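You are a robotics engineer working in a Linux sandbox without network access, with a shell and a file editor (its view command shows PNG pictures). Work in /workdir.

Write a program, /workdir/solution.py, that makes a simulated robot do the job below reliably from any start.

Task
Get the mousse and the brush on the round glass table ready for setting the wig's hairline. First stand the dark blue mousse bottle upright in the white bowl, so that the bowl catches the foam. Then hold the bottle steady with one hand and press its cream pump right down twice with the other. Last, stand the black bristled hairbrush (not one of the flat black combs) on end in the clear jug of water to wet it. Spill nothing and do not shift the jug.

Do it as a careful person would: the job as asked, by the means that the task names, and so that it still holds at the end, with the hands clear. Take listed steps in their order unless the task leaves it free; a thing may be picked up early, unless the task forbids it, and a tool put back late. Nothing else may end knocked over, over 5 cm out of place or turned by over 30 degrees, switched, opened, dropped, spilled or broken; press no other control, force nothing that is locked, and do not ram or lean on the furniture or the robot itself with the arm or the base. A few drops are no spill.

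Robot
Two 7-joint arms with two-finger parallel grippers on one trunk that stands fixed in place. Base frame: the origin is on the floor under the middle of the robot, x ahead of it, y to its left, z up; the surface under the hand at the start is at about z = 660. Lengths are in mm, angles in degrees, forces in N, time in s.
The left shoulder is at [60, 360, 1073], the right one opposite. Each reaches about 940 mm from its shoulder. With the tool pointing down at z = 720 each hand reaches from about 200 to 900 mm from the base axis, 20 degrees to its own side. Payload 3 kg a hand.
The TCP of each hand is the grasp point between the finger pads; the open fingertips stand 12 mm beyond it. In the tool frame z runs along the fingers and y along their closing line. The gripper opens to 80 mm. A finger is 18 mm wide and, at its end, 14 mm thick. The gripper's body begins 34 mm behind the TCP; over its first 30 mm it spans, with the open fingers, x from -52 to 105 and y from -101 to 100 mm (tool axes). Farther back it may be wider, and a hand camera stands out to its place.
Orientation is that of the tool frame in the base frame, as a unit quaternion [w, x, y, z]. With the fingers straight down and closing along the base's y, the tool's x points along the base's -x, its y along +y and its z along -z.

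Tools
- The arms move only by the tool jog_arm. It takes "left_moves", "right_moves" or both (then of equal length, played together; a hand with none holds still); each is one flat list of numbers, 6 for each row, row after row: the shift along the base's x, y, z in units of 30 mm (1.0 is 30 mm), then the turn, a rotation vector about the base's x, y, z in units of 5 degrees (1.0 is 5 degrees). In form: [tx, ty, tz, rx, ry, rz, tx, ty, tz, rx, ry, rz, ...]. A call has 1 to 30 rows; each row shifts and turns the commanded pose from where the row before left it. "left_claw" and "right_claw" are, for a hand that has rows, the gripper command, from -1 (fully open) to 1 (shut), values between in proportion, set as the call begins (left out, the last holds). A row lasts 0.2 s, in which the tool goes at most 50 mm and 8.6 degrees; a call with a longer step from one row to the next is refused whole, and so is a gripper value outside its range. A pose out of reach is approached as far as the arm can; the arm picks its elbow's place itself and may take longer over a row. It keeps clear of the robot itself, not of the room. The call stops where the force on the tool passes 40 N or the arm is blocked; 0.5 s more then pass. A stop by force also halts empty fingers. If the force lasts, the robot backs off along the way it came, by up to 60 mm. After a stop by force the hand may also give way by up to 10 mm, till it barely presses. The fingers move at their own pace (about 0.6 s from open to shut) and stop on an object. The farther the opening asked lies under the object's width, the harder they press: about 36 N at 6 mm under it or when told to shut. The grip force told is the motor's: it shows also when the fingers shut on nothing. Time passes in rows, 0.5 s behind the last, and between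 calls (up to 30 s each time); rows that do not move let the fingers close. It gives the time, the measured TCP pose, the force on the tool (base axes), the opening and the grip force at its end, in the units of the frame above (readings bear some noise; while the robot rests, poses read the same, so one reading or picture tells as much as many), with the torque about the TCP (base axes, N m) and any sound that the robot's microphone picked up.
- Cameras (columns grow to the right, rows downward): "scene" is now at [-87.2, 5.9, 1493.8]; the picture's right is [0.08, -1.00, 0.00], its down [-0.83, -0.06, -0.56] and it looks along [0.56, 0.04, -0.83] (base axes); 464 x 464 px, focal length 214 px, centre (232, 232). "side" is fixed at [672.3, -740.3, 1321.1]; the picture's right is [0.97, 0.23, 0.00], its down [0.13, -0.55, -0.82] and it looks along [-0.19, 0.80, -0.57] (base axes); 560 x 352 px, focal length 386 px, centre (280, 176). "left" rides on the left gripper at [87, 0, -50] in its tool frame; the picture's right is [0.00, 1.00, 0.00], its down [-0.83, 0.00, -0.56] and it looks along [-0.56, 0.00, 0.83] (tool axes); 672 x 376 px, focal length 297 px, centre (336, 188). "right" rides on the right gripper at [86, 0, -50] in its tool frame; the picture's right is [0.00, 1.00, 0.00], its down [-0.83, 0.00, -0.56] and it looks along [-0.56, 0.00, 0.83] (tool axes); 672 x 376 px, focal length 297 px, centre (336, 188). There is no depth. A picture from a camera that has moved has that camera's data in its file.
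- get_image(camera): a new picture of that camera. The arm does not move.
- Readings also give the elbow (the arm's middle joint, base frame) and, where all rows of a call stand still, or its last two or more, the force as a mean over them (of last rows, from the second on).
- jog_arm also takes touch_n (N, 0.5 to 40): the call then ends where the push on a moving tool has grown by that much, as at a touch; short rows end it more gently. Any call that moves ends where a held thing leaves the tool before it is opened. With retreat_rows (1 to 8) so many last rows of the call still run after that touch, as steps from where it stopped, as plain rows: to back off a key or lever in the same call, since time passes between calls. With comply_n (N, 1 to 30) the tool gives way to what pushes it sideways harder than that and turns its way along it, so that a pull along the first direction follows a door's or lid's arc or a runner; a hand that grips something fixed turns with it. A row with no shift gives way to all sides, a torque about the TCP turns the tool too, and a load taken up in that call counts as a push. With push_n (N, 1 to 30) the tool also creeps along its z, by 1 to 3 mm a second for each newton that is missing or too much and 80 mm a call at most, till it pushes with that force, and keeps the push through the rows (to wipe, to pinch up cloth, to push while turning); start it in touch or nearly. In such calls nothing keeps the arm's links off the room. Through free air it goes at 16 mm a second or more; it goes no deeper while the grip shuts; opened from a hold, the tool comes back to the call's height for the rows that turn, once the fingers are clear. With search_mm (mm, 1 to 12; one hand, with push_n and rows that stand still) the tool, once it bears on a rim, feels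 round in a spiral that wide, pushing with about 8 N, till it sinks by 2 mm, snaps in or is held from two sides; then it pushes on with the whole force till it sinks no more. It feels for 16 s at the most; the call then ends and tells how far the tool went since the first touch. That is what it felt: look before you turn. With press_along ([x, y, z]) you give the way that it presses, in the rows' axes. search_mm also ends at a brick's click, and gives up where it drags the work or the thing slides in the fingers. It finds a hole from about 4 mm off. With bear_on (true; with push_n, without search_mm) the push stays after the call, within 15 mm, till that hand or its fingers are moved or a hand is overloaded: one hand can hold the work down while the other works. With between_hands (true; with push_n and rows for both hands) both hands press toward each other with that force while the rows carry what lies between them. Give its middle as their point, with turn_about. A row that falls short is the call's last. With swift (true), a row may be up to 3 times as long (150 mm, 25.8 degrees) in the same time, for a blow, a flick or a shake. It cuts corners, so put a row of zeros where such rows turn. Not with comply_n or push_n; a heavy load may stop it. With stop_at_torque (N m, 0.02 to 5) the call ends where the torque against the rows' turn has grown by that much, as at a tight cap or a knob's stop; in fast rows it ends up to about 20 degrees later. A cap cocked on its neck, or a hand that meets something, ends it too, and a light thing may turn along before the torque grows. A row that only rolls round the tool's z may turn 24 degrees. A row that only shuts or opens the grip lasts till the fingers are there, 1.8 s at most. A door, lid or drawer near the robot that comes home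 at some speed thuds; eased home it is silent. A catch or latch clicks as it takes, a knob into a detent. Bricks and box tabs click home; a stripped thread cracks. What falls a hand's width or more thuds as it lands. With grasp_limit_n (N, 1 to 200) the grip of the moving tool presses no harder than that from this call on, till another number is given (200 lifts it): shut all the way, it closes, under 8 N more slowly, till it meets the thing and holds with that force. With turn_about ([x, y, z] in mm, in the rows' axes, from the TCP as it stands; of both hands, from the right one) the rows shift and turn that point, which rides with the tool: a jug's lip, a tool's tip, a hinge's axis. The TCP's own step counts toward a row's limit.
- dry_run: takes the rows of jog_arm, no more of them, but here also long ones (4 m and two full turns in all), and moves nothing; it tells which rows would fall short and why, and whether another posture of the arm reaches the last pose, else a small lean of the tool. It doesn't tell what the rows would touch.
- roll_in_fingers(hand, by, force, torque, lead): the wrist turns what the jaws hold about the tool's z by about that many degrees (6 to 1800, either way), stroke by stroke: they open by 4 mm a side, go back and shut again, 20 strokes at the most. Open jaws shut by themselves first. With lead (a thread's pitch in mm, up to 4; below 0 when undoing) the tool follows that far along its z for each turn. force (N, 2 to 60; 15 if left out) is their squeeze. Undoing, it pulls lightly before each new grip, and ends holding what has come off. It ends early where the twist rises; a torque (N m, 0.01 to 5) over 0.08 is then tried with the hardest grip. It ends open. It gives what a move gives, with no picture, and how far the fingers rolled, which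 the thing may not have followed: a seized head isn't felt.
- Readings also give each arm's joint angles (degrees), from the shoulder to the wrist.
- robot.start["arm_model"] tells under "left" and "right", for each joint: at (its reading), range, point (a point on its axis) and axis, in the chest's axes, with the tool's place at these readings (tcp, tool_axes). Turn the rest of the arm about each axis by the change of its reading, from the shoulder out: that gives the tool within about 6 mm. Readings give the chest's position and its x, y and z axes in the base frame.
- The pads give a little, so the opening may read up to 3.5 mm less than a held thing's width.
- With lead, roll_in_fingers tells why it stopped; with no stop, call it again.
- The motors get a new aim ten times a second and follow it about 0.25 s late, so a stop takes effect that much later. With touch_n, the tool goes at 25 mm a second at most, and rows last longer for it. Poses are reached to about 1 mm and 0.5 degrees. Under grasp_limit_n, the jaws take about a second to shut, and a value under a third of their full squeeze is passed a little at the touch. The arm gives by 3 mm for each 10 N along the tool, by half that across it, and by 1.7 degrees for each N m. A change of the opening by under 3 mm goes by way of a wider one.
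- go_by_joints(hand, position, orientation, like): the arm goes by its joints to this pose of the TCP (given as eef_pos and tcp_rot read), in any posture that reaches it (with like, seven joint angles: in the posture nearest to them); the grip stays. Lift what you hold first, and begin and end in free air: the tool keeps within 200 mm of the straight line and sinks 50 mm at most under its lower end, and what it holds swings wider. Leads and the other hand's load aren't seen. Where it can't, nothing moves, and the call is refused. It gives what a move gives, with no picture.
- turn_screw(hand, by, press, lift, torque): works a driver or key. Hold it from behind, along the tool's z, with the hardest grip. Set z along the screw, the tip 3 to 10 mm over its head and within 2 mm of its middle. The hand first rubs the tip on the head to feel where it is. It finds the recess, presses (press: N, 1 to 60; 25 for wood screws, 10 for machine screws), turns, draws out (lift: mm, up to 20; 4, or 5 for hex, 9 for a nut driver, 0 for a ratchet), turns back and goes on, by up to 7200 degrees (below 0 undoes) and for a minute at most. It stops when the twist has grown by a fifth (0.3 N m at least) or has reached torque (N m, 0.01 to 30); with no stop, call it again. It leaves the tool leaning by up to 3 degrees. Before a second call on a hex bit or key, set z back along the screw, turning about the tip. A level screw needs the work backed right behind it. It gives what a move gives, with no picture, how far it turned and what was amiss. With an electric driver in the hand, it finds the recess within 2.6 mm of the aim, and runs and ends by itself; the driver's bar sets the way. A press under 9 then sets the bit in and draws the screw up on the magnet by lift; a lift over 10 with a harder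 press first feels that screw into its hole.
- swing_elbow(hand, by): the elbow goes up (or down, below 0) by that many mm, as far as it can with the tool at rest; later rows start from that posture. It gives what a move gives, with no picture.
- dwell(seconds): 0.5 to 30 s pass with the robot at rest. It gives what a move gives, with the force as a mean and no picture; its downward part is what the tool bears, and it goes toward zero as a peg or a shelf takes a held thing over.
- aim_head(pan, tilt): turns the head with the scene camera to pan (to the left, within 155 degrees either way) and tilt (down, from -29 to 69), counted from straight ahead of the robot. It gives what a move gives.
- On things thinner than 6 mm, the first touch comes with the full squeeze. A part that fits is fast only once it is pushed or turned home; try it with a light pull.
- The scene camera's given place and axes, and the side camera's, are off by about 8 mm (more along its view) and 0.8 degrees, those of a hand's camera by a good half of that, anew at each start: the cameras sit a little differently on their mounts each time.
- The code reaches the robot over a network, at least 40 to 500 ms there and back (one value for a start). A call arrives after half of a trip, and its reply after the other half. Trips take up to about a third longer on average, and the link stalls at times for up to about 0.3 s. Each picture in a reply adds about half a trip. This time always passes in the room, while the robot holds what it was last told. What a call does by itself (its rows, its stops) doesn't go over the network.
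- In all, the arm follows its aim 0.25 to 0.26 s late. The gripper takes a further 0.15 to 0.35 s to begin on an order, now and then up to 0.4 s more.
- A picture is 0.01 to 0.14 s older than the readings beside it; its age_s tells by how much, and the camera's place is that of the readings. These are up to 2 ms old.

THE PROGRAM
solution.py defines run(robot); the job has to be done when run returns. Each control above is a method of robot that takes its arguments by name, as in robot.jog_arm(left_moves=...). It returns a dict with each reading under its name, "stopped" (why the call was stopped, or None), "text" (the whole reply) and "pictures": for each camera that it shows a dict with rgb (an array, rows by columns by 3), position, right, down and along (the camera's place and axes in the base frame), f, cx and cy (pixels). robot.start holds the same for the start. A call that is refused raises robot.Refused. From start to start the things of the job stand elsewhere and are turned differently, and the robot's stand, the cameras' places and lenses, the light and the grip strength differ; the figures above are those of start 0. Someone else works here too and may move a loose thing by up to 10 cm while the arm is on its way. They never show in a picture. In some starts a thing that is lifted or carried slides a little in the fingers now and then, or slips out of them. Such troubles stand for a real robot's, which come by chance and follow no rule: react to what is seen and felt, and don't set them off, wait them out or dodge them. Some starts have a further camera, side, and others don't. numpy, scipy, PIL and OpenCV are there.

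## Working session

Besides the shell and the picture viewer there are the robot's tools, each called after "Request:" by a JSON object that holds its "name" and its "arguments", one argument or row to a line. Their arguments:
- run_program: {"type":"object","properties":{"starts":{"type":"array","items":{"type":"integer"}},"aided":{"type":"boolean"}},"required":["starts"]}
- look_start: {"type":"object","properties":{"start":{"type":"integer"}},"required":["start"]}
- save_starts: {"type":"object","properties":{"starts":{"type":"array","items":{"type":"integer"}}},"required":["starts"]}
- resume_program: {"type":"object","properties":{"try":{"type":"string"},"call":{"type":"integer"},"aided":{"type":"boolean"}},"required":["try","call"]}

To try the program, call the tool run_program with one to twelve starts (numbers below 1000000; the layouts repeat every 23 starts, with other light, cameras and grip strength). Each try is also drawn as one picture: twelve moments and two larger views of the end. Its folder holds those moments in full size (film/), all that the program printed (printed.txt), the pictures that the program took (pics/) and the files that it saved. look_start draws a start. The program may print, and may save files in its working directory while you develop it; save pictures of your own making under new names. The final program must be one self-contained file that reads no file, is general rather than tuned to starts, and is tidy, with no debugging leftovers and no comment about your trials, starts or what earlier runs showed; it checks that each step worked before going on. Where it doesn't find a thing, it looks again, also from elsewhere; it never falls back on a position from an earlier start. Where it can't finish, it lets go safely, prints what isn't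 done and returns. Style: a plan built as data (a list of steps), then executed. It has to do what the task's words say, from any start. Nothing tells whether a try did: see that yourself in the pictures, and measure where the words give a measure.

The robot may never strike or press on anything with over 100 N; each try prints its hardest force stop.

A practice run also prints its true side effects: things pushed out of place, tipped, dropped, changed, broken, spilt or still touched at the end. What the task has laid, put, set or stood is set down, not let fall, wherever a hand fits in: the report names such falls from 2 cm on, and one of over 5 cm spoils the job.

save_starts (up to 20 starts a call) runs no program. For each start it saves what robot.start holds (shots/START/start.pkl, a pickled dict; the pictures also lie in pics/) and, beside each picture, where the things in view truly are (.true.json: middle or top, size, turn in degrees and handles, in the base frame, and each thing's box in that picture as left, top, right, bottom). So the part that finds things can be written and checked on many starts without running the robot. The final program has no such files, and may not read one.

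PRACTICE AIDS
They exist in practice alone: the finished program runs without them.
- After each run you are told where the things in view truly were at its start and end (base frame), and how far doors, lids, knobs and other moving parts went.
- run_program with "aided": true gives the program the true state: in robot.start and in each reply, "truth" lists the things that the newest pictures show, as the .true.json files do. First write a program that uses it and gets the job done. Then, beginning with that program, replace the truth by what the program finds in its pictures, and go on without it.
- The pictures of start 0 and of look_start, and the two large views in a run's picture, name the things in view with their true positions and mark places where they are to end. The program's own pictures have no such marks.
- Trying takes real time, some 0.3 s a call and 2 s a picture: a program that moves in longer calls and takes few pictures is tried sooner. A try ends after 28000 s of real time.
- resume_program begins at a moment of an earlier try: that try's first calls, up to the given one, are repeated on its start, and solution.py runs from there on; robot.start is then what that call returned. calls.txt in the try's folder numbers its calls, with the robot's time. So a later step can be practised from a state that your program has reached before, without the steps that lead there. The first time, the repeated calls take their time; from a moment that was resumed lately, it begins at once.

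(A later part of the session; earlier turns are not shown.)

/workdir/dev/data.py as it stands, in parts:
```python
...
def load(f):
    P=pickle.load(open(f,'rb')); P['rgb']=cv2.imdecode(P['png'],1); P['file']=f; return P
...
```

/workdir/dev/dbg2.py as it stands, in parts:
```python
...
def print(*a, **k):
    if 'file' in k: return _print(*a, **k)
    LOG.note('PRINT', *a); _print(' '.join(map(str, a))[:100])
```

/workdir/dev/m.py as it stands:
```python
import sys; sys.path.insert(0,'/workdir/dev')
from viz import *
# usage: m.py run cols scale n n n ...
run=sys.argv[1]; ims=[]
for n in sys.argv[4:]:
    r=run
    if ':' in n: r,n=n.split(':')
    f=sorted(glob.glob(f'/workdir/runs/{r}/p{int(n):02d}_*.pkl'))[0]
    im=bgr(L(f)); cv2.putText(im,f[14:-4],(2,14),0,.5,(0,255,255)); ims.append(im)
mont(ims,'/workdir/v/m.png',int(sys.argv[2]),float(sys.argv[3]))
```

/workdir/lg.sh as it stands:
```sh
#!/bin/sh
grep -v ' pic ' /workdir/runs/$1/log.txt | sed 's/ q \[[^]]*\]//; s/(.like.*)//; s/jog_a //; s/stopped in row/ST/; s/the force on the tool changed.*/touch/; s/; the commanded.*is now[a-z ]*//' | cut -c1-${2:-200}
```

```bash
cd /workdir && ./lg.sh 017_start17 170 | head -170
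```

```text
1 go_by l 2.0 [469.8, 490.5, 1047.7] F [0.4, 0.6, -0.7] op 79.9 0.0   
2 l 2.8 [469.6, 490.3, 1047.9] F [-0.3, 0.3, 0.2] op 79.9 0.0   
3 go_by r 5.4 [468.7, -427.0, 1049.3] F [0.3, 0.1, -0.1] op 80.3 0.1   
4 r 6.2 [468.8, -426.9, 1049.4] F [0.4, -0.2, 0.0] op 80.3 0.1   
5 l 9.2 [433.8, 190.6, 1006.1] F [0.2, 0.1, 0.3] op 79.9 0.0   
5 r 9.2 [434.6, -122.2, 1006.3] F [1.2, 0.2, 0.6] op 80.3 0.0   
8 l 12.0 [640.6, 255.0, 1010.7] F [0.4, -0.5, 0.1] op 79.9 0.0   
8 r 12.0 [638.6, -110.2, 1007.5] F [-0.5, 0.0, -0.5] op 80.3 0.1   
11 l 15.7 [469.1, 489.6, 1048.0] F [-1.2, 0.1, -0.2] op 79.9 0.0   
11 r 15.7 [469.5, -427.2, 1049.6] F [0.6, 0.1, 0.0] op 80.3 0.1   
  SEE find table 0.45 OK [599.1 284.4 660. ] lean 0 err 6
  SEE find wax stick 0.56 OK [778.1 -78.3 660. ] lean 0 err 2
  SEE find bottle 0.45 OK [620.2 252.5 662.4] lean 0 err 2
  SEE find bowl 0.62 OK [358.8  66.1 660. ] lean 0 err 1
  SEE find jug 0.53 OK [781.  234.2 660. ] lean 0 err 3
  SEE find table 0.45 OK [592.6 285.3 660. ] lean 0 err 3
  SEE find wax stick 0.63 OK [777.7 -76.8 660. ] lean 0 err 1
  SEE find bottle 0.46 OK [619.7 252.7 661.1] lean 0 err 1
  SEE find bowl 0.62 OK [359.2  66.4 660. ] lean 0 err 1
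  SEE find jug 0.54 OK [780.9 235.6 660. ] lean 0 err 1
  SEE find brush 0.54 OK [415.4 -97.2 665.5] lean 90 err 2
  PLAN bottle_routes left opt 21 cost 16.6 7.6s
14 go_by l 48.9 [570.2, 302.3, 989.7] F [1.1, 0.0, -0.9] op 79.9 0.1   
  PLAN lookouts right opt 385 cost 5.3 2.2s
15 go_by r 54.3 [459.6, -33.2, 989.7] F [0.3, -0.5, -0.1] op 80.3 0.1   
16 r 55.2 [459.2, -33.6, 923.6] F [-0.2, 0.0, 0.3] op 80.3 0.1   
17 l 56.2 [570.9, 301.8, 919.3] F [0.4, -0.5, 0.4] op 79.9 0.1   
  SEE find_again bottle 0.46 OK [620.2 253.8 661.1] lean 0 err 2
20 l 58.6 [571.8, 304.1, 778.4] F [-0.1, -0.4, -0.5] op 79.9 0.1   
  SEE find_again bottle 0.40 OK [619.8 253.3 661.1] lean 0 err 2
23 l 60.2 [588.3, 286.5, 772.3] F [0.6, -0.6, 0.3] op 79.9 0.1   
  SEE find_again bottle 0.35 OK [620.6 252.8 661.1] lean 0 err 2
26 l 62.2 [609.6, 264.5, 766.5] F [0.7, -0.5, -0.1] op 79.9 0.0   
  SEE find_again bottle 0.36 OK [617.6 255.9 661.1] lean 0 err 5
29 l 63.8 [617.2, 257.2, 763.0] F [0.0, 1.1, 0.2] op 79.9 0.2   
30 l 65.5 [617.2, 257.1, 763.1] F [-0.1, -1.0, 0.4] op 48.9 22.3   
31 l 66.9 [617.1, 257.1, 793.6] F [-0.1, 0.4, -2.8] op 48.9 22.0   
32 l 69.0 [515.5, 178.8, 839.6] F [0.1, -0.2, -2.1] op 23.8 22.1   
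PRINT Setback: the bottle is not firmly in the fingers
33 l 69.8 [515.5, 178.8, 839.6] F [0.5, 0.0, -1.7] op 23.8 22.1   
34 l 71.4 [524.3, 186.2, 835.8] F [0.5, 0.7, -0.6] op 23.8 22.6  ST 5 (left hand): touch
35 l 72.8 [524.4, 186.1, 835.4] F [0.5, 1.6, 0.3] op 79.5 0.0   
36 l 74.4 [475.9, 235.1, 849.9] F [0.2, -0.5, -0.7] op 79.5 0.1   
37 l 75.8 [476.1, 235.2, 989.3] F [-0.4, 0.2, 1.2] op 79.5 0.1   
38 r 76.8 [459.4, -34.8, 990.7] F [0.7, 0.5, -0.2] op 80.3 0.0   
39 go_by l 80.0 [469.7, 490.5, 1047.4] F [0.8, 0.0, -0.4] op 79.5 0.0   
40 l 80.8 [469.8, 490.5, 1047.4] F [-0.9, 0.5, 0.1] op 79.5 0.0   
41 go_by r 83.2 [468.7, -427.7, 1049.2] F [-0.5, 0.4, 0.5] op 80.3 0.2   
42 r 84.0 [468.9, -427.4, 1049.4] F [-0.1, 0.5, -0.6] op 80.3 0.0   
43 l 86.3 [435.2, 190.8, 1004.9] F [-0.1, 0.4, 0.3] op 79.5 0.0   
43 r 86.3 [433.5, -120.7, 1005.6] F [0.1, -0.1, -0.3] op 80.3 0.0   
46 l 89.3 [640.4, 254.9, 1011.2] F [-0.8, -0.3, 0.2] op 79.5 0.1   
46 r 89.3 [638.7, -110.2, 1008.4] F [0.9, 0.8, -0.2] op 80.3 0.0   
49 l 93.0 [470.0, 489.7, 1047.9] F [-0.4, -0.3, -0.1] op 79.5 0.1   
49 r 93.0 [468.9, -427.5, 1049.6] F [-0.2, -1.1, 0.0] op 80.3 0.1   
  SEE find table 0.47 OK [595.2 289.6 660. ] lean 0 err 2
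  SEE find wax stick 0.63 OK [777.8 -77.2 660. ] lean 0 err 1
  SEE find bottle 0.51 OK [540.2 185.5 658.6] lean 0 err 2
  SEE find bowl 0.62 OK [358.9  66.3 660. ] lean 0 err 1
  SEE find jug 0.54 OK [781.1 235.7 660. ] lean 0 err 1
  SEE find brush 0.52 OK [414.2 -97.  665.5] lean 90 err 1
  PLAN bottle_routes left opt 2 cost 18.0 6.4s
52 go_by l 114.3 [479.0, 150.2, 989.9] F [0.2, 0.2, -0.3] op 79.5 0.1   
  PLAN lookouts right opt 350 cost 9.8 2.5s
53 go_by r 119.3 [430.3, -198.6, 989.7] F [-0.6, 1.0, 0.4] op 80.3 0.0   
54 r 120.3 [429.6, -198.7, 924.1] F [0.1, 0.1, 0.6] op 80.3 0.1   
55 l 121.3 [479.6, 150.1, 920.4] F [0.0, -0.2, 0.1] op 79.5 0.1   
  SEE find_again bottle 0.47 OK [541.  187.4 658.6] lean 0 err 2
58 l 123.6 [480.1, 152.6, 776.0] F [-0.7, -0.2, -0.8] op 79.5 0.0   
  SEE find_again bottle 0.48 OK [541.7 187.7 658.6] lean 0 err 3
61 l 125.3 [502.1, 165.0, 770.9] F [-1.0, 0.3, 0.0] op 79.5 0.0   
  SEE find_again bottle 0.47 OK [541.1 187.2 658.6] lean 0 err 2
64 l 127.1 [526.5, 179.3, 764.5] F [0.3, 0.1, -0.6] op 79.5 0.1   
  SEE find_again bottle 0.30 OK [537.9 185.8 658.6] lean 0 err 3
67 l 128.8 [536.1, 185.6, 761.2] F [-0.4, -0.5, 1.6] op 79.5 0.1   
68 l 130.5 [536.4, 184.8, 761.4] F [-0.5, -0.6, 0.5] op 48.8 21.9   
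69 l 131.8 [536.6, 184.7, 791.0] F [-0.3, 0.1, -2.5] op 48.8 22.1   
70 l 134.3 [493.5, 154.8, 821.2] F [0.7, -0.2, -0.5] op 0.0 17.6  ST 10 (left hand): the held thing left the tool
PRINT Setback: ST 10 (left hand): the held thing left the tool
71 l 135.7 [492.9, 155.3, 821.3] F [-0.1, 0.0, -0.2] op 80.0 0.1   
72 l 137.3 [476.6, 88.7, 836.3] F [0.4, 0.1, -0.5] op 80.0 0.1   
73 l 138.7 [478.0, 88.8, 992.3] F [0.8, -0.4, -1.1] op 80.0 0.1   
74 r 139.7 [429.8, -198.6, 989.3] F [0.3, 0.3, 0.1] op 80.3 0.1   
75 go_by r 142.1 [469.4, -426.9, 1049.0] F [0.3, 0.1, 0.1] op 80.3 0.1   
76 r 142.9 [469.3, -426.9, 1049.2] F [0.7, -0.7, -0.5] op 80.3 0.1   
77 go_by l 145.8 [470.0, 490.2, 1047.4] F [-0.6, 0.2, -0.1] op 80.0 0.1   
78 l 146.6 [470.1, 490.3, 1047.7] F [0.0, 0.1, 0.5] op 80.0 0.1   
79 l 148.8 [434.1, 189.4, 1005.7] F [0.9, 0.2, -0.1] op 80.0 0.1   
79 r 148.8 [435.1, -119.8, 1005.6] F [-0.2, -0.6, 0.2] op 80.3 0.1   
82 l 151.6 [640.5, 254.8, 1009.6] F [1.1, 0.1, -0.1] op 80.0 0.0   
82 r 151.6 [637.9, -109.7, 1007.6] F [0.4, 0.0, 0.4] op 80.3 0.0   
85 l 155.3 [469.9, 489.8, 1047.8] F [0.1, 0.9, 0.5] op 80.0 0.1   
85 r 155.3 [468.2, -427.1, 1049.5] F [0.6, 0.6, 0.2] op 80.3 0.0   
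  SEE find table 0.47 OK [595.3 289.9 660. ] lean 0 err 2
  SEE find wax stick 0.62 OK [777.5 -76.8 660. ] lean 0 err 1
  SEE find bottle 0.49 OK [497.8 180.1 659.2] lean 0 err 1
  SEE find bowl 0.62 OK [358.8  66.2 660. ] lean 0 err 1
  SEE find jug 0.54 OK [780.5 235.8 660. ] lean 0 err 1
  SEE find brush 0.54 OK [413.9 -97.4 665.5] lean 90 err 1
  PLAN bottle_routes left opt 2 cost 18.4 8.4s
88 go_by l 179.0 [436.9, 144.5, 989.7] F [0.0, 0.4, 0.2] op 80.0 0.1   
  PLAN lookouts right opt 342 cost 9.1 2.2s
89 go_by r 184.3 [416.7, -146.7, 989.9] F [0.4, 0.7, 0.1] op 80.3 0.0   
90 r 185.9 [415.0, -147.6, 813.5] F [0.9, 0.1, 0.2] op 80.3 0.2   
91 l 186.9 [437.4, 144.3, 919.8] F [-1.0, -0.3, 0.6] op 80.0 0.0   
  SEE find_again bottle 0.50 OK [498.  181.5 659.2] lean 0 err 2
94 l 189.2 [437.6, 145.7, 775.9] F [0.1, -0.1, 0.3] op 80.0 0.1   
  SEE find_again bottle 0.50 OK [498.1 181.3 659.2] lean 0 err 2
97 l 190.8 [457.7, 157.9, 771.4] F [0.1, 0.5, -0.7] op 80.0 0.1   
  SEE find_again bottle 0.46 OK [497.7 181.2 659.2] lean 0 err 2
100 l 192.8 [483.0, 172.4, 765.0] F [0.1, 0.2, -0.3] op 80.0 0.1   
  SEE find_again bottle 0.37 OK [497.9 182.7 659.2] lean 0 err 3
103 l 194.6 [495.5, 181.5, 761.4] F [0.0, 0.2, 0.2] op 80.0 0.1   
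104 l 196.3 [495.5, 181.2, 761.6] F [0.6, 0.0, -0.9] op 48.0 21.4   
105 l 197.7 [496.0, 182.0, 791.3] F [0.1, 0.5, -2.0] op 48.0 21.8   
106 l 200.9 [496.1, 179.2, 839.5] F [-0.1, -0.9, -1.7] op 48.0 21.9   
  SEE find_held bottle 0.27 OK [495.7 176.  737.9] lean 0 err 4
109 l 203.9 [414.5, 115.3, 841.5] F [-0.1, 1.3, 0.2] op 0.3 15.0  ST 9 (left hand): the held thing left the tool
PRINT Setback: ST 9 (left hand): the held thing left the tool
110 l 205.3 [414.3, 113.8, 841.2] F [0.2, 0.7, -0.3] op 79.7 0.1   ['heard: thud, thud']
111 l 206.9 [472.6, 77.9, 854.8] F [0.4, 0.5, -0.5] op 79.7 0.0   
112 l 208.3 [472.7, 77.1, 989.4] F [-0.6, -0.7, -0.2] op 79.7 0.0   
113 r 209.9 [415.0, -148.1, 988.9] F [0.3, -0.3, 0.0] op 80.3 0.1   
114 go_by r 212.4 [468.3, -427.6, 1049.4] F [-0.5, 0.1, -0.1] op 80.3 0.1   
115 r 213.2 [468.4, -427.2, 1049.3] F [0.7, -0.5, 0.1] op 80.3 0.1   
116 go_by l 215.7 [469.9, 490.8, 1047.3] F [-0.2, 0.8, 0.0] op 79.7 0.0   
117 l 216.5 [470.2, 490.5, 1047.3] F [-0.1, -1.0, 0.5] op 79.7 0.0   
118 l 218.8 [433.6, 190.5, 1005.9] F [0.4, 1.3, 0.5] op 79.7 0.0   
118 r 218.8 [435.1, -121.7, 1005.7] F [0.7, 0.7, -0.8] op 80.3 0.0   
121 l 221.8 [641.3, 255.1, 1010.9] F [0.2, -0.4, -1.3] op 79.7 0.0   
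121 r 221.8 [639.6, -110.5, 1007.3] F [0.8, 0.3, 0.2] op 80.3 0.1   
124 l 225.5 [470.2, 489.1, 1047.2] F [-0.3, -0.6, 0.4] op 79.7 0.1   
124 r 225.5 [469.8, -426.1, 1049.0] F [0.3, 0.2, -0.4] op 80.3 0.1   
  SEE find table 0.46 OK [596.1 290.  660. ] lean 0 err 3
  SEE find wax stick 0.63 OK [777.9 -77.4 660. ] lean 0 err 1
  SEE find bottle 0.34 OK [465.2 163.1 684.5] lean 90 err 4
  SEE find bowl 0.11 NO [767.9 213.  660. ] lean 0 err 290
  SEE find jug 0.54 OK [781.1 235.5 660. ] lean 0 err 1
  SEE find brush 0.53 OK [414.5 -96.8 665.5] lean 90 err 1
127 l 250.8 [679.0, 363.9, 1001.7] F [0.1, 0.1, 0.2] op 79.7 0.1   
127 r 250.8 [690.8, 51.1, 1009.4] F [-0.8, -0.1, 0.0] op 80.3 0.1   
130 l 253.7 [523.0, 62.4, 1035.8] F [0.6, 1.2, -0.1] op 79.7 0.0   
130 r 253.7 [522.8, -264.7, 1035.7] F [-0.3, 1.2, 0.0] op 80.3 0.0   
133 l 256.8 [469.3, 490.5, 1048.6] F [0.4, 0.4, -0.4] op 79.7 0.0   
133 r 256.8 [469.8, -426.4, 1048.9] F [0.4, -0.3, -0.8] op 80.3 0.1   
  SEE find table 0.47 OK [594.9 290.4 660. ] lean 0 err 3
  SEE find wax stick 0.64 OK [777.9 -77.  660. ] lean 0 err 1
  SEE find bottle 0.32 OK [465.  162.6 681.7] lean 88 err 5
  SEE find bowl 0.11 NO [758.9 223.6 660. ] lean 0 err 276
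  SEE find jug 0.56 OK [780.7 235.9 660. ] lean 0 err 1
  SEE find brush 0.53 OK [414.5 -97.4 665.5] lean 90 err 2
PRINT Setback: the bowl cannot be seen
136 go_by l 287.9 [470.7, 490.1, 1047.1] F [0.0, -0.6, 0.2] op 79.7 0.0   
137 l 288.7 [470.6, 490.0, 1047.3] F [0.3, -0.3, -0.1] op 79.7 0.0   
138 go_by r 289.6 [468.8, -426.3, 1048.9] F [0.8, -0.9, 0.3] op 80.3 0.0   
139 r 290.4 [468.8, -426.3, 1048.9] F [0.0, -0.3, -0.1] op 80.3 0.1   
140 l 292.8 [434.5, 191.0, 1006.3] F [-0.1, -0.2, 0.2] op 79.7 0.0   
140 r 292.8 [434.1, -119.3, 1006.1] F [0.5, 0.2, -0.6] op 80.3 0.0   
143 l 295.6 [639.8, 255.5, 1011.6] F [-0.2, -0.5, 0.3] op 79.7 0.0   
143 r 295.6 [638.5, -109.2, 1008.0] F [0.0, 0.3, 0.1] op 80.3 0.0   
146 l 299.3 [469.0, 490.8, 1049.5] F [-0.3, -0.4, 0.3] op 79.7 0.1   
146 r 299.3 [469.3, -427.6, 1049.8] F [0.3, 0.2, -0.8] op 80.3 0.1   
  SEE find table 0.47 OK [595.  289.5 660. ] lean 0 err 2
  SEE find wax stick 0.63 OK [777.7 -76.9 660. ] lean 0 err 1
  SEE find bottle 0.34 OK [462.9 161.1 680.2] lean 84 err 14
  SEE find bowl 0.12 NO [767.  211.6 660. ] lean 0 err 290
  SEE find jug 0.54 OK [781.  235.6 660. ] lean 0 err 1
  SEE find brush 0.54 OK [414.5 -97.  665.5] lean 90 err 2
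149 l 323.9 [679.3, 364.7, 1002.0] F [-0.3, 0.2, -0.2] op 79.7 0.1   
149 r 323.9 [690.5, 51.9, 1008.0] F [0.3, -0.1, -0.2] op 80.3 0.2   
```

View /workdir/runs/017_start17/film.png

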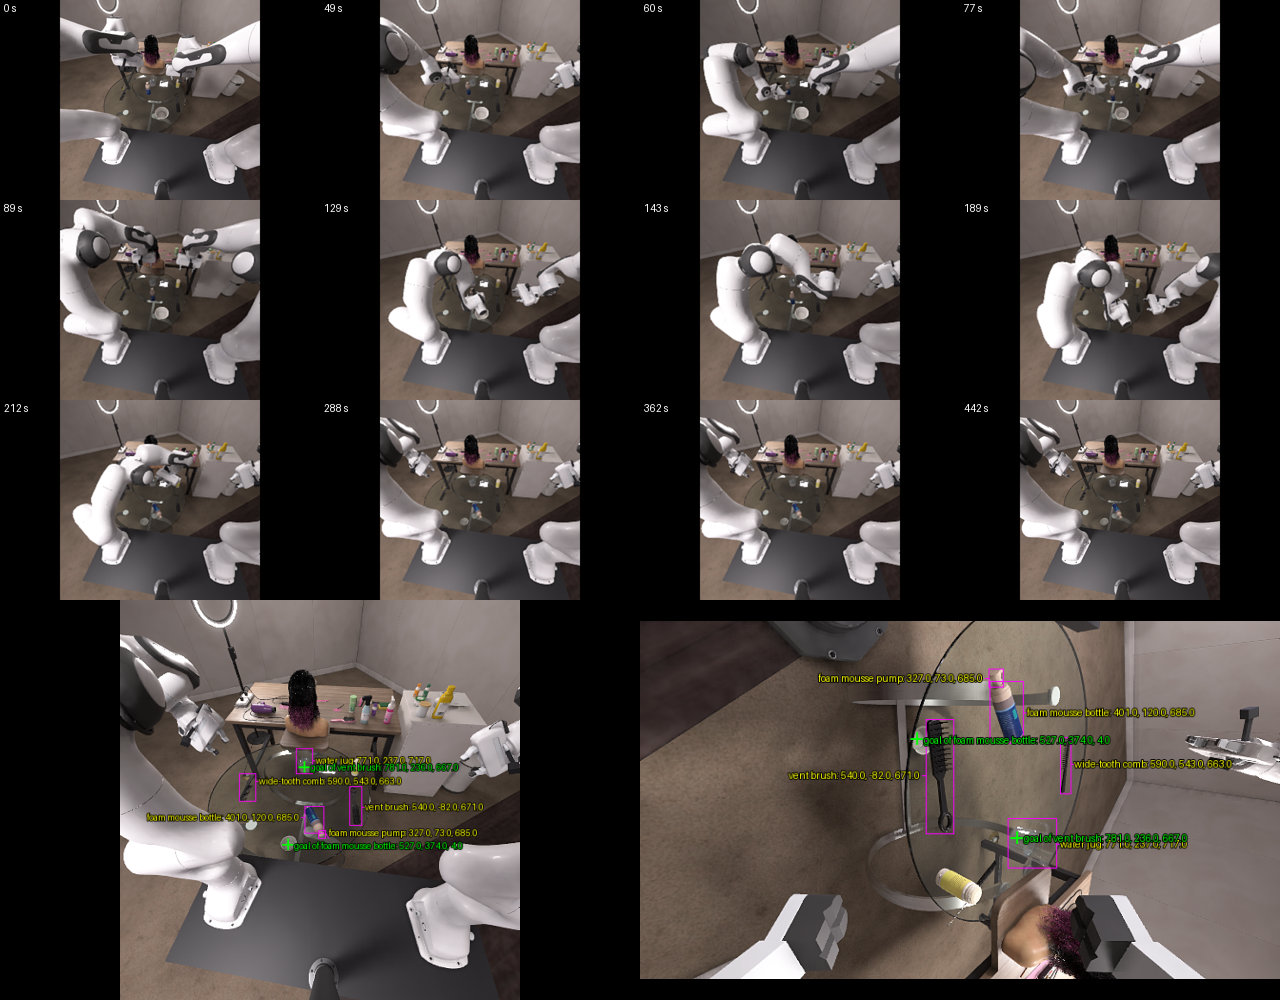

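```bash
cd /workdir && ./lg.sh 017_start18 150 | grep -n -E 'SEE find(_again)? brush|PLAN|PRINT' | head -24; echo; ./lg.sh 017_start20 170 | grep -B12 -A6 -E 'passed|40 N|over 40' | head -60; grep -n pic runs/017_start18/log.txt | sed -n 60,80p
```

```text
21:  SEE find brush 0.46 OK [580.3 -53.5 665.5] lean 90 err 2
22:  PLAN bottle_routes left opt 23 cost 17.3 8.7s
24:  PLAN lookouts right opt 397 cost 6.2 2.1s
39:PRINT Setback: the bottle is not firmly in the fingers
61:  SEE find brush 0.46 OK [580.3 -53.5 665.5] lean 90 err 2
62:  PLAN bottle_routes left opt 23 cost 17.4 7.6s
64:  PLAN lookouts right opt 397 cost 6.2 2.5s
135:  SEE find brush 0.45 OK [580.6 -52.3 665.5] lean 90 err 3
136:  PLAN brush_routes none 0.1s
137:  PLAN relays right opt 1 cost 16.3 9.6s
140:  SEE find_again brush 0.50 OK [578.6 -53.6 665.5] lean 90 err 1
142:  SEE find_again brush 0.41 OK [580.3 -54.7 665.5] lean 90 err 2
144:  SEE find_again brush 0.28 OK [580.2 -54.1 665.5] lean 90 err 2
149:  SEE find_again brush 0.19 NO [575.  -52.2 665.5] lean 90 err 5
150:PRINT Setback: the brush is not where it was
167:  SEE find brush 0.47 OK [579.8 -52.5 665.5] lean 90 err 2
168:  PLAN brush_routes none 0.1s
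169:  PLAN relays right opt 1 cost 16.3 8.9s
172:  SEE find_again brush 0.51 OK [579.2 -53.2 665.5] lean 90 err 1
174:  SEE find_again brush 0.44 OK [580.1 -54.1 665.5] lean 90 err 2
176:  SEE find_again brush 0.29 OK [579.2 -52.9 665.5] lean 90 err 2
181:  SEE find_again brush 0.15 NO [580.4 -55.7 665.5] lean 90 err 2
182:PRINT Setback: the brush is not where it was
199:  SEE find brush 0.45 OK [580.6 -52.4 665.5] lean 90 err 3

  SEE find brush 0.52 OK [460.9  13.6 665.5] lean 90 err 1
  PLAN brush_routes right opt 0 cost 22.7 0.5s
  PLAN relays right opt 0 cost 6.7 10.7s
108 go_by r 237.2 [534.7, -29.1, 990.6] F [0.0, 0.8, 0.6] op 80.0 0.1   
109 r 238.4 [533.7, -29.8, 919.4] F [0.2, -1.1, 0.1] op 80.0 0.1   
  SEE find_again brush 0.39 OK [458.2   9.9 665.5] lean 90 err 4
112 r 242.1 [532.3, -31.4, 754.0] F [-0.8, 0.1, -0.7] op 80.0 0.1   
  SEE find_again brush 0.34 OK [459.7  12.2 665.5] lean 90 err 4
115 r 245.1 [532.7, -30.7, 710.0] F [1.0, -0.2, -0.4] op 80.0 0.0   
  SEE find_again brush 0.33 OK [459.6  13.5 665.5] lean 90 err 4
118 r 247.8 [532.8, -30.8, 709.9] F [0.0, 0.1, -0.4] op 80.0 0.1   
119 r 248.8 [532.9, -30.9, 706.7] F [1.1, -0.3, 0.1] op 80.0 0.0   
120 r 253.4 [532.1, -31.4, 672.5] F [-0.1, -0.1, 0.9] op 80.0 0.1  ST 19 (right hand): the force on the tool passed its limit at 40 N (the readings are from after th 
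121 r 254.4 [531.8, -31.2, 673.8] F [-0.1, 1.0, 0.0] op 80.0 0.1   
  SEE find_again brush 0.41 OK [460.8  14.2 665.5] lean 90 err 4
124 r 258.4 [531.9, -31.2, 673.8] F [0.2, 0.1, 0.2] op 39.9 24.6   
125 r 260.1 [531.9, -31.7, 703.6] F [0.1, -0.5, 0.3] op 39.9 25.0   
126 r 261.2 [534.1, -29.4, 704.9] F [0.2, -0.5, -1.3] op 39.9 25.4   
127 r 262.6 [460.2, 12.3, 705.1] F [1.0, -0.5, -0.2] op 39.9 25.3   
233:163 pic 59 right take_brush-approach-sight_grasp
236:165 pic 60 left take_brush-approach-sight_grasp
237:166 pic 61 right take_brush-approach-sight_grasp
243:171 pic 62 left relay_brush-take_brush-sight_grasp
244:172 pic 63 right relay_brush-take_brush-sight_grasp
254:179 pic 64 left _run_code-<module>-survey
255:180 pic 65 right _run_code-<module>-survey
258:182 pic 66 left _run_code-<module>-survey
259:183 pic 67 right _run_code-<module>-survey
262:185 pic 68 left _run_code-<module>-survey
263:186 pic 69 right _run_code-<module>-survey
274:189 pic 70 left take_brush-approach-sight_grasp
275:190 pic 71 right take_brush-approach-sight_grasp
278:192 pic 72 left take_brush-approach-sight_grasp
279:193 pic 73 right take_brush-approach-sight_grasp
282:195 pic 74 left take_brush-approach-sight_grasp
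283:196 pic 75 right take_brush-approach-sight_grasp
289:201 pic 76 left relay_brush-take_brush-sight_grasp
290:202 pic 77 right relay_brush-take_brush-sight_grasp
300:209 pic 78 left _run_code-<module>-survey
301:210 pic 79 right _run_code-<module>-survey
```

```bash
cd /workdir && for r in runs/01[2-7]*; do n=$(grep -c -E 'PRINT.*(left the tool|not firmly)' $r/log.txt); m=$(grep -c -E 'left the tool|not firmly' $r/printed.txt); echo -n "${r#runs/}:$m "; done; echo; for r in 016_start14 016_start17 017_start18; do echo == $r; ./lg.sh $r 130 | grep -v SEE | grep -B4 -E 'PRINT.*(left the tool|not firmly)'; done
```

```text
012_start1:0 012_start2:0 012_start6:2 013_start2:0 014_start2:0 015_start10:3 015_start11:0 015_start12:0 015_start13:3 015_start3:1 015_start4:1 015_start5:0 015_start7:0 015_start8:0 015_start9:0 016_start14:2 016_start17:1 017_start15:0 017_start16:0 017_start17:3 017_start18:1 017_start19:0 017_start20:0 
== 016_start14
125 r 221.0 [577.9, -245.8, 673.2] F [-0.3, 0.4, -0.3] op 39.6 29.3   
126 r 222.4 [577.4, -246.3, 704.0] F [0.3, 0.3, -0.7] op 39.6 29.0   
127 r 223.2 [576.4, -246.2, 703.9] F [0.3, 0.1, 0.1] op 39.6 28.6   
128 r 226.0 [508.6, -38.1, 706.2] F [0.5, -0.7, -0.6] op 0.0 19.7  ST 10 (right hand): the held thing left the tool
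PRINT Setback: ST 10 (right hand): the held thing left the tool
--
198 l 347.2 [641.6, 18.3, 674.1] F [0.4, -0.6, 0.2] op 54.9 0.0   
201 l 349.9 [641.6, 18.3, 674.2] F [-0.8, -0.3, -0.7] op 22.0 29.0   
202 l 351.3 [642.5, 18.6, 704.4] F [0.8, -0.4, -1.0] op 22.0 28.7   
203 l 353.3 [641.9, 16.6, 804.8] F [-0.6, -0.3, 1.6] op 0.1 21.0  ST 8 (left hand): the held thing left the tool
PRINT Setback: ST 8 (left hand): the held thing left the tool
== 016_start17
108 l 172.8 [597.3, -73.7, 674.4] F [-0.7, -0.6, 0.5] op 21.8 22.3   
109 l 174.2 [597.2, -73.6, 703.7] F [0.1, -0.3, -0.4] op 21.8 22.1   
110 l 177.9 [597.7, -76.4, 981.7] F [0.2, 0.5, 0.0] op 21.1 21.8   
113 l 181.8 [777.4, 202.1, 988.4] F [1.0, 2.2, -0.1] op 0.0 16.0  ST 13 (left hand): the held thing left the tool['heard: thud, th
PRINT Setback: ST 13 (left hand): the held thing left the tool
== 017_start18
29 l 61.1 [476.2, -79.9, 762.3] F [-0.3, 0.7, -0.2] op 79.8 0.0   
30 l 62.8 [475.9, -80.1, 762.4] F [0.6, -0.1, 0.4] op 48.5 25.8   
31 l 64.6 [476.1, -80.2, 792.7] F [0.2, -0.1, -2.0] op 46.9 26.1   
32 l 66.2 [477.2, -80.2, 840.3] F [0.1, 0.0, 0.9] op 23.9 26.0   
PRINT Setback: the bottle is not firmly in the fingers
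```

```bash
cd /workdir && python3 dev/m.py 017_start18 2 0.9 58 59 60 61 62 63
```

```text
(no output)
```

View /workdir/v/m.png

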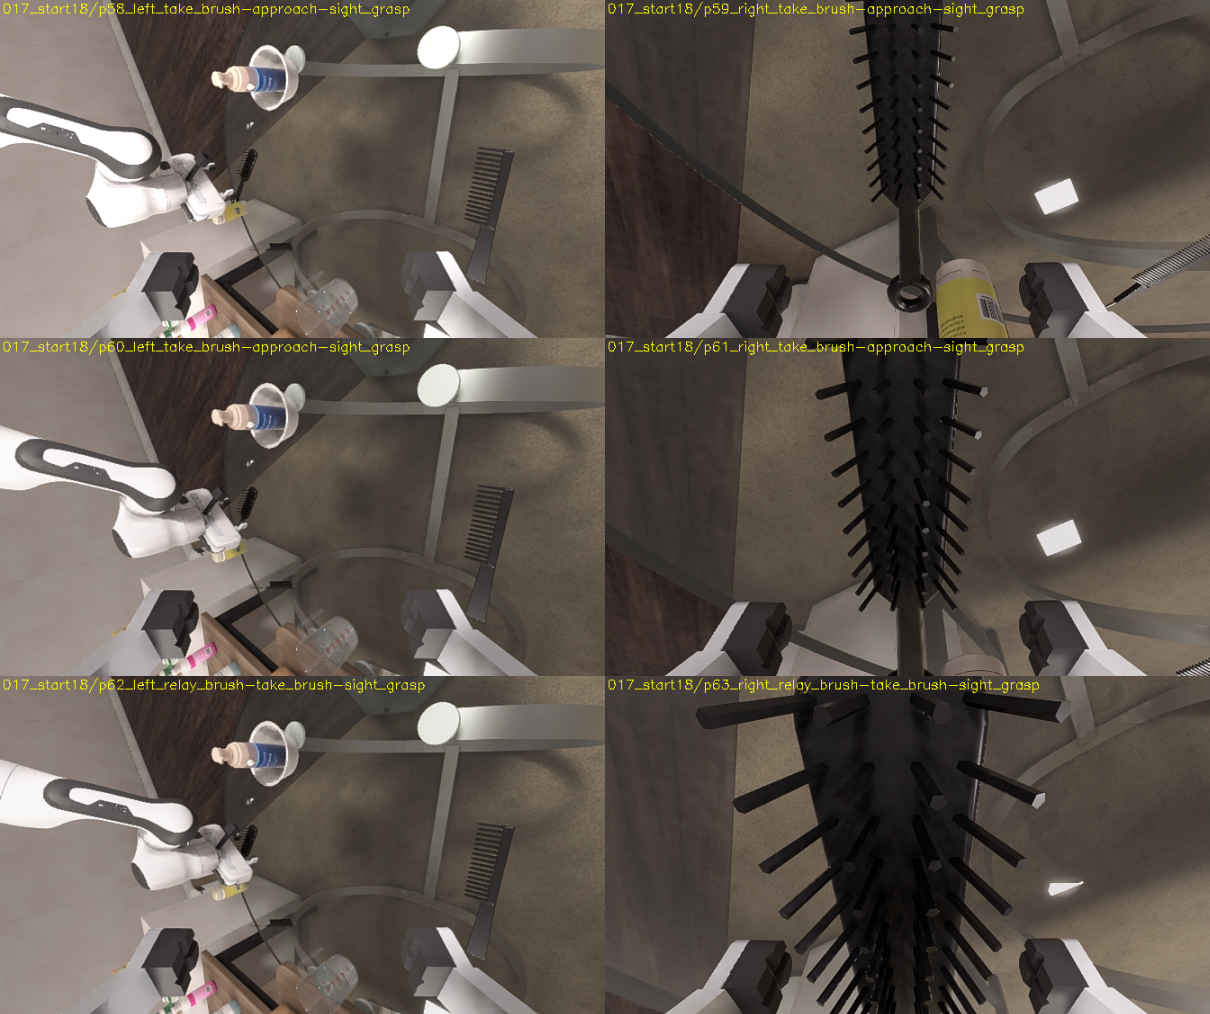

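```bash
cd /workdir && for r in runs/01[5-7]*; do echo -n "${r#runs/}: "; grep -oE 'op [0-9.]+ [0-9.]+' $r/log.txt | awk '$3>12 && $2>44 && $2<53 {print $2}' | uniq | tr '\n' ' '; echo; done; ./lg.sh 017_start16 110 | sed -n 48,78p
```

```text
015_start10: 48.7 48.4 
015_start11: 48.3 48.0 48.2 
015_start12: 48.0 48.3 
015_start13: 48.5 47.9 48.3 
015_start3: 48.4 48.2 48.1 48.3 
015_start4: 48.5 48.3 
015_start5: 48.5 
015_start7: 48.2 48.5 48.0 48.2 48.5 48.4 
015_start8: 48.5 48.3 
015_start9: 48.4 48.1 
016_start14: 48.5 48.3 48.0 
016_start17: 48.7 48.3 
017_start15: 48.6 48.5 
017_start16: 48.0 48.3 
017_start17: 48.9 48.8 48.0 
017_start18: 48.5 46.9 48.5 47.2 48.0 
017_start19: 48.2 
017_start20: 48.5 47.0 48.3 
43 r 87.5 [327.7, -46.6, 770.0] F [1.0, -0.9, 0.3] op 48.3 21.5  ST 10 (right hand): touch
44 r 88.9 [327.7, -46.6, 769.9] F [-0.1, 0.6, -0.3] op 70.3 0.1   
  SEE find_held bottle 0.37 OK [331.5 -50.4 664.1] lean 1 err 4
47 r 91.1 [328.0, -45.9, 767.4] F [0.5, -0.1, -0.5] op 70.3 0.1   
48 r 93.0 [328.7, -46.1, 766.8] F [-0.2, -0.1, 0.9] op 48.3 22.4   
49 go_by l 94.9 [370.7, -55.6, 989.7] F [0.0, 0.6, 0.2] op 79.9 0.0   
50 l 96.5 [371.2, -55.1, 990.0] F [0.2, -0.3, 0.7] op 0.0 17.4   
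51 l 97.9 [370.7, -54.7, 898.2] F [-0.3, -0.7, 0.7] op 0.0 17.4   
52 l 99.7 [333.6, -48.1, 862.9] F [0.3, 0.6, 0.2] op 0.0 17.4   
53 l 102.8 [333.9, -48.8, 842.9] F [-2.1, 1.6, 7.0] op 0.0 17.9   
54 l 103.8 [333.5, -48.8, 841.6] F [0.3, 1.3, 8.6] op 0.0 17.1   
55 l 104.8 [334.0, -48.9, 839.2] F [-2.0, 1.5, 9.8] op 0.0 17.4   
56 l 105.7 [333.5, -48.8, 838.3] F [-0.2, 1.4, 10.7] op 0.0 16.8   
57 l 106.7 [333.9, -49.2, 838.1] F [-1.5, 2.3, 17.7] op 0.0 17.5   
58 l 107.7 [334.1, -49.7, 838.0] F [-1.9, 3.0, 22.0] op 0.0 16.5   
59 l 109.8 [333.4, -48.7, 863.1] F [-1.2, 0.0, 0.5] op 0.0 17.4   
60 l 110.8 [333.4, -48.7, 863.0] F [-1.3, -0.1, 0.7] op 0.0 17.0   
61 l 113.9 [333.8, -49.4, 842.4] F [-0.5, 1.2, 7.7] op 0.0 17.5   
62 l 114.9 [333.8, -49.2, 841.0] F [-1.1, 0.6, 8.2] op 0.0 17.1   
63 l 115.8 [333.6, -49.4, 840.2] F [-0.1, 1.2, 9.4] op 0.0 17.0   
64 l 116.8 [333.7, -49.3, 838.3] F [-2.0, -0.3, 10.5] op 0.0 17.7   
65 l 117.8 [333.5, -49.7, 838.1] F [-0.8, 0.6, 16.1] op 0.0 17.5   
66 l 118.7 [333.7, -49.7, 838.0] F [-2.8, 1.3, 21.7] op 0.0 16.9   
67 l 120.9 [333.8, -49.1, 863.1] F [-0.3, 0.0, 0.3] op 0.0 16.9   
68 l 122.1 [371.4, -55.3, 898.9] F [-0.4, 0.6, 0.2] op 0.0 17.4   
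69 l 123.5 [370.9, -55.1, 990.7] F [-0.4, -0.1, 0.2] op 0.0 16.6   
70 go_by l 126.8 [469.0, 490.4, 1048.0] F [-0.8, -0.3, 0.3] op 0.0 17.1   
71 r 128.2 [328.6, -46.0, 766.8] F [0.4, -1.0, -0.3] op 80.1 0.1   
72 r 129.9 [293.5, 13.5, 781.3] F [0.1, 0.4, -0.2] op 80.1 0.1   
73 r 131.9 [293.2, 13.9, 970.9] F [0.3, -0.5, -0.2] op 80.1 0.1   ['right hand out of reach, approached as far
74 r 133.1 [256.7, -46.1, 988.7] F [-1.2, 0.3, -0.1] op 80.1 0.1   
```

```bash
cd /workdir && ./lg.sh 017_start20 110 | sed -n 33,56p; echo; ./lg.sh 017_start18 110 | sed -n 76,92p; python3 - <<'E'
import pickle
s=pickle.load(open('/workdir/runs/017_start20/start.pkl','rb')); print(s.keys())
import glob
p=pickle.load(open(sorted(glob.glob('/workdir/runs/017_start20/p20*'))[0],'rb')); print(p['state'].keys())
E
```

```text
26 r 68.3 [412.1, -75.6, 765.4] F [0.3, 0.7, -0.3] op 79.9 0.1   
  SEE find_again bottle 0.34 OK [409.1 -61.6 659.3] lean 0 err 3
29 r 71.0 [409.6, -63.5, 761.6] F [-0.8, 1.2, -0.1] op 79.9 0.1   
30 r 73.0 [409.4, -63.5, 761.5] F [0.8, -0.4, 0.1] op 48.5 25.2   
31 r 75.3 [409.5, -63.4, 791.9] F [0.0, 0.4, -2.2] op 47.0 24.5   
32 r 77.0 [389.9, 40.9, 840.1] F [-0.2, 0.1, -3.2] op 47.0 25.1   
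  SEE find_held bottle 0.34 OK [391.5  50.4 713.3] lean 2 err 6
35 r 80.5 [362.5, 186.1, 867.7] F [-0.2, -0.6, -2.0] op 47.0 25.4   
  SEE find_again bowl 0.47 OK [363.8 191.9 660. ] lean 0 err 2
  SEE find_held bottle 0.41 OK [362.3 189.1 741.4] lean 1 err 5
38 r 83.1 [362.5, 186.8, 855.1] F [0.2, -1.0, -2.4] op 47.0 25.2   
  SEE find_again bowl 0.48 OK [363.8 191.8 660. ] lean 0 err 2
  SEE find_held bottle 0.41 OK [362.2 190.5 727.5] lean 1 err 3
41 r 85.7 [363.7, 185.8, 856.8] F [-0.5, 0.3, -2.3] op 47.0 24.6   
42 r 88.7 [363.4, 185.8, 806.4] F [-0.2, 0.7, -2.6] op 47.0 24.4   
43 r 91.5 [364.4, 186.2, 791.9] F [-0.2, -0.1, -0.3] op 47.0 23.8  ST 10 (right hand): touch
44 r 93.0 [364.4, 186.2, 791.9] F [-0.8, -0.6, -0.8] op 69.6 0.1   
  SEE find_held bottle 0.37 OK [361.  189.4 661.9] lean 0 err 3
47 r 96.4 [361.8, 186.8, 767.4] F [-0.1, 0.9, 0.1] op 69.6 0.0   
48 r 98.6 [361.8, 186.8, 767.7] F [0.8, 0.5, 0.8] op 48.3 25.2   
49 l 100.6 [502.3, 332.0, 989.5] F [0.0, 0.3, 0.2] op 80.2 0.0   
50 go_by l 103.0 [384.9, 223.6, 989.8] F [0.3, -0.2, 0.2] op 80.2 0.0   
51 l 104.9 [385.0, 223.6, 989.8] F [0.0, -0.7, -1.0] op 0.2 19.2   
52 l 106.4 [385.1, 222.9, 898.1] F [0.4, -0.1, -0.6] op 0.2 19.7   

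68 l 130.1 [478.7, -86.6, 761.9] F [0.3, 0.1, -0.4] op 48.5 25.9   
69 l 131.9 [478.6, -85.5, 793.2] F [0.4, -0.9, -2.8] op 47.2 26.5   
70 l 132.9 [481.1, -86.5, 840.0] F [0.2, -0.6, -1.4] op 47.2 26.2   
  SEE find_held bottle 0.26 OK [480.5 -86.2 721.6] lean 1 err 6
73 l 135.6 [391.5, 71.7, 858.1] F [1.1, 0.2, -2.3] op 47.2 25.6   
  SEE find_again bowl 0.45 OK [391.6  71.1 660. ] lean 0 err 1
  SEE find_held bottle 0.35 OK [391.9  73.2 739.2] lean 1 err 2
76 l 136.9 [388.7, 67.5, 846.8] F [0.0, 0.2, -1.6] op 47.2 25.3   
  SEE find_again bowl 0.43 OK [391.6  70.9 660. ] lean 0 err 1
  SEE find_held bottle 0.34 OK [391.   70.9 727.9] lean 0 err 2
79 l 138.3 [389.2, 67.7, 847.3] F [0.4, -0.3, -3.1] op 47.2 25.8   
80 l 141.0 [389.1, 68.2, 798.2] F [-0.5, 0.0, -2.1] op 47.2 25.7   
81 l 143.6 [389.5, 68.3, 783.2] F [-0.4, 1.1, 0.9] op 47.2 25.6  ST 10 (left hand): touch
82 l 144.7 [389.4, 68.3, 783.2] F [0.6, 0.1, -1.0] op 70.3 0.1   
  SEE find_held bottle 0.33 OK [389.8  72.4 665.6] lean 1 err 5
85 l 146.5 [390.8, 68.8, 767.1] F [0.5, 0.3, 0.8] op 70.3 0.0   
86 l 148.2 [390.4, 68.7, 767.3] F [-0.8, 0.2, 0.2] op 48.0 26.2   
dict_keys(['stopped', 'text', 't', 'left_eef_pos', 'left_tcp_rot', 'left_ft_force', 'left_moment', 'left_opening', 'left_gripper_force', 'left_joint angles', 'left_elbow', 'right_eef_pos', 'right_tcp_rot', 'right_ft_force', 'right_moment', 'right_opening', 'right_gripper_force', 'right_joint angles', 'right_elbow', 'chest position', 'chest axes', 'head pan, tilt', 'truth', 'arm_model'])
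dict_keys(['stopped', 't', 'left_eef_pos', 'left_tcp_rot', 'left_ft_force', 'left_mean force', 'left_moment', 'left_opening', 'left_gripper_force', 'left_joint angles', 'left_elbow', 'right_eef_pos', 'right_tcp_rot', 'right_ft_force', 'right_mean force', 'right_moment', 'right_opening', 'right_gripper_force', 'right_joint angles', 'right_elbow', "right joints allow a turn about the tool's z of", 'chest position', 'chest axes', 'head pan, tilt'])
```

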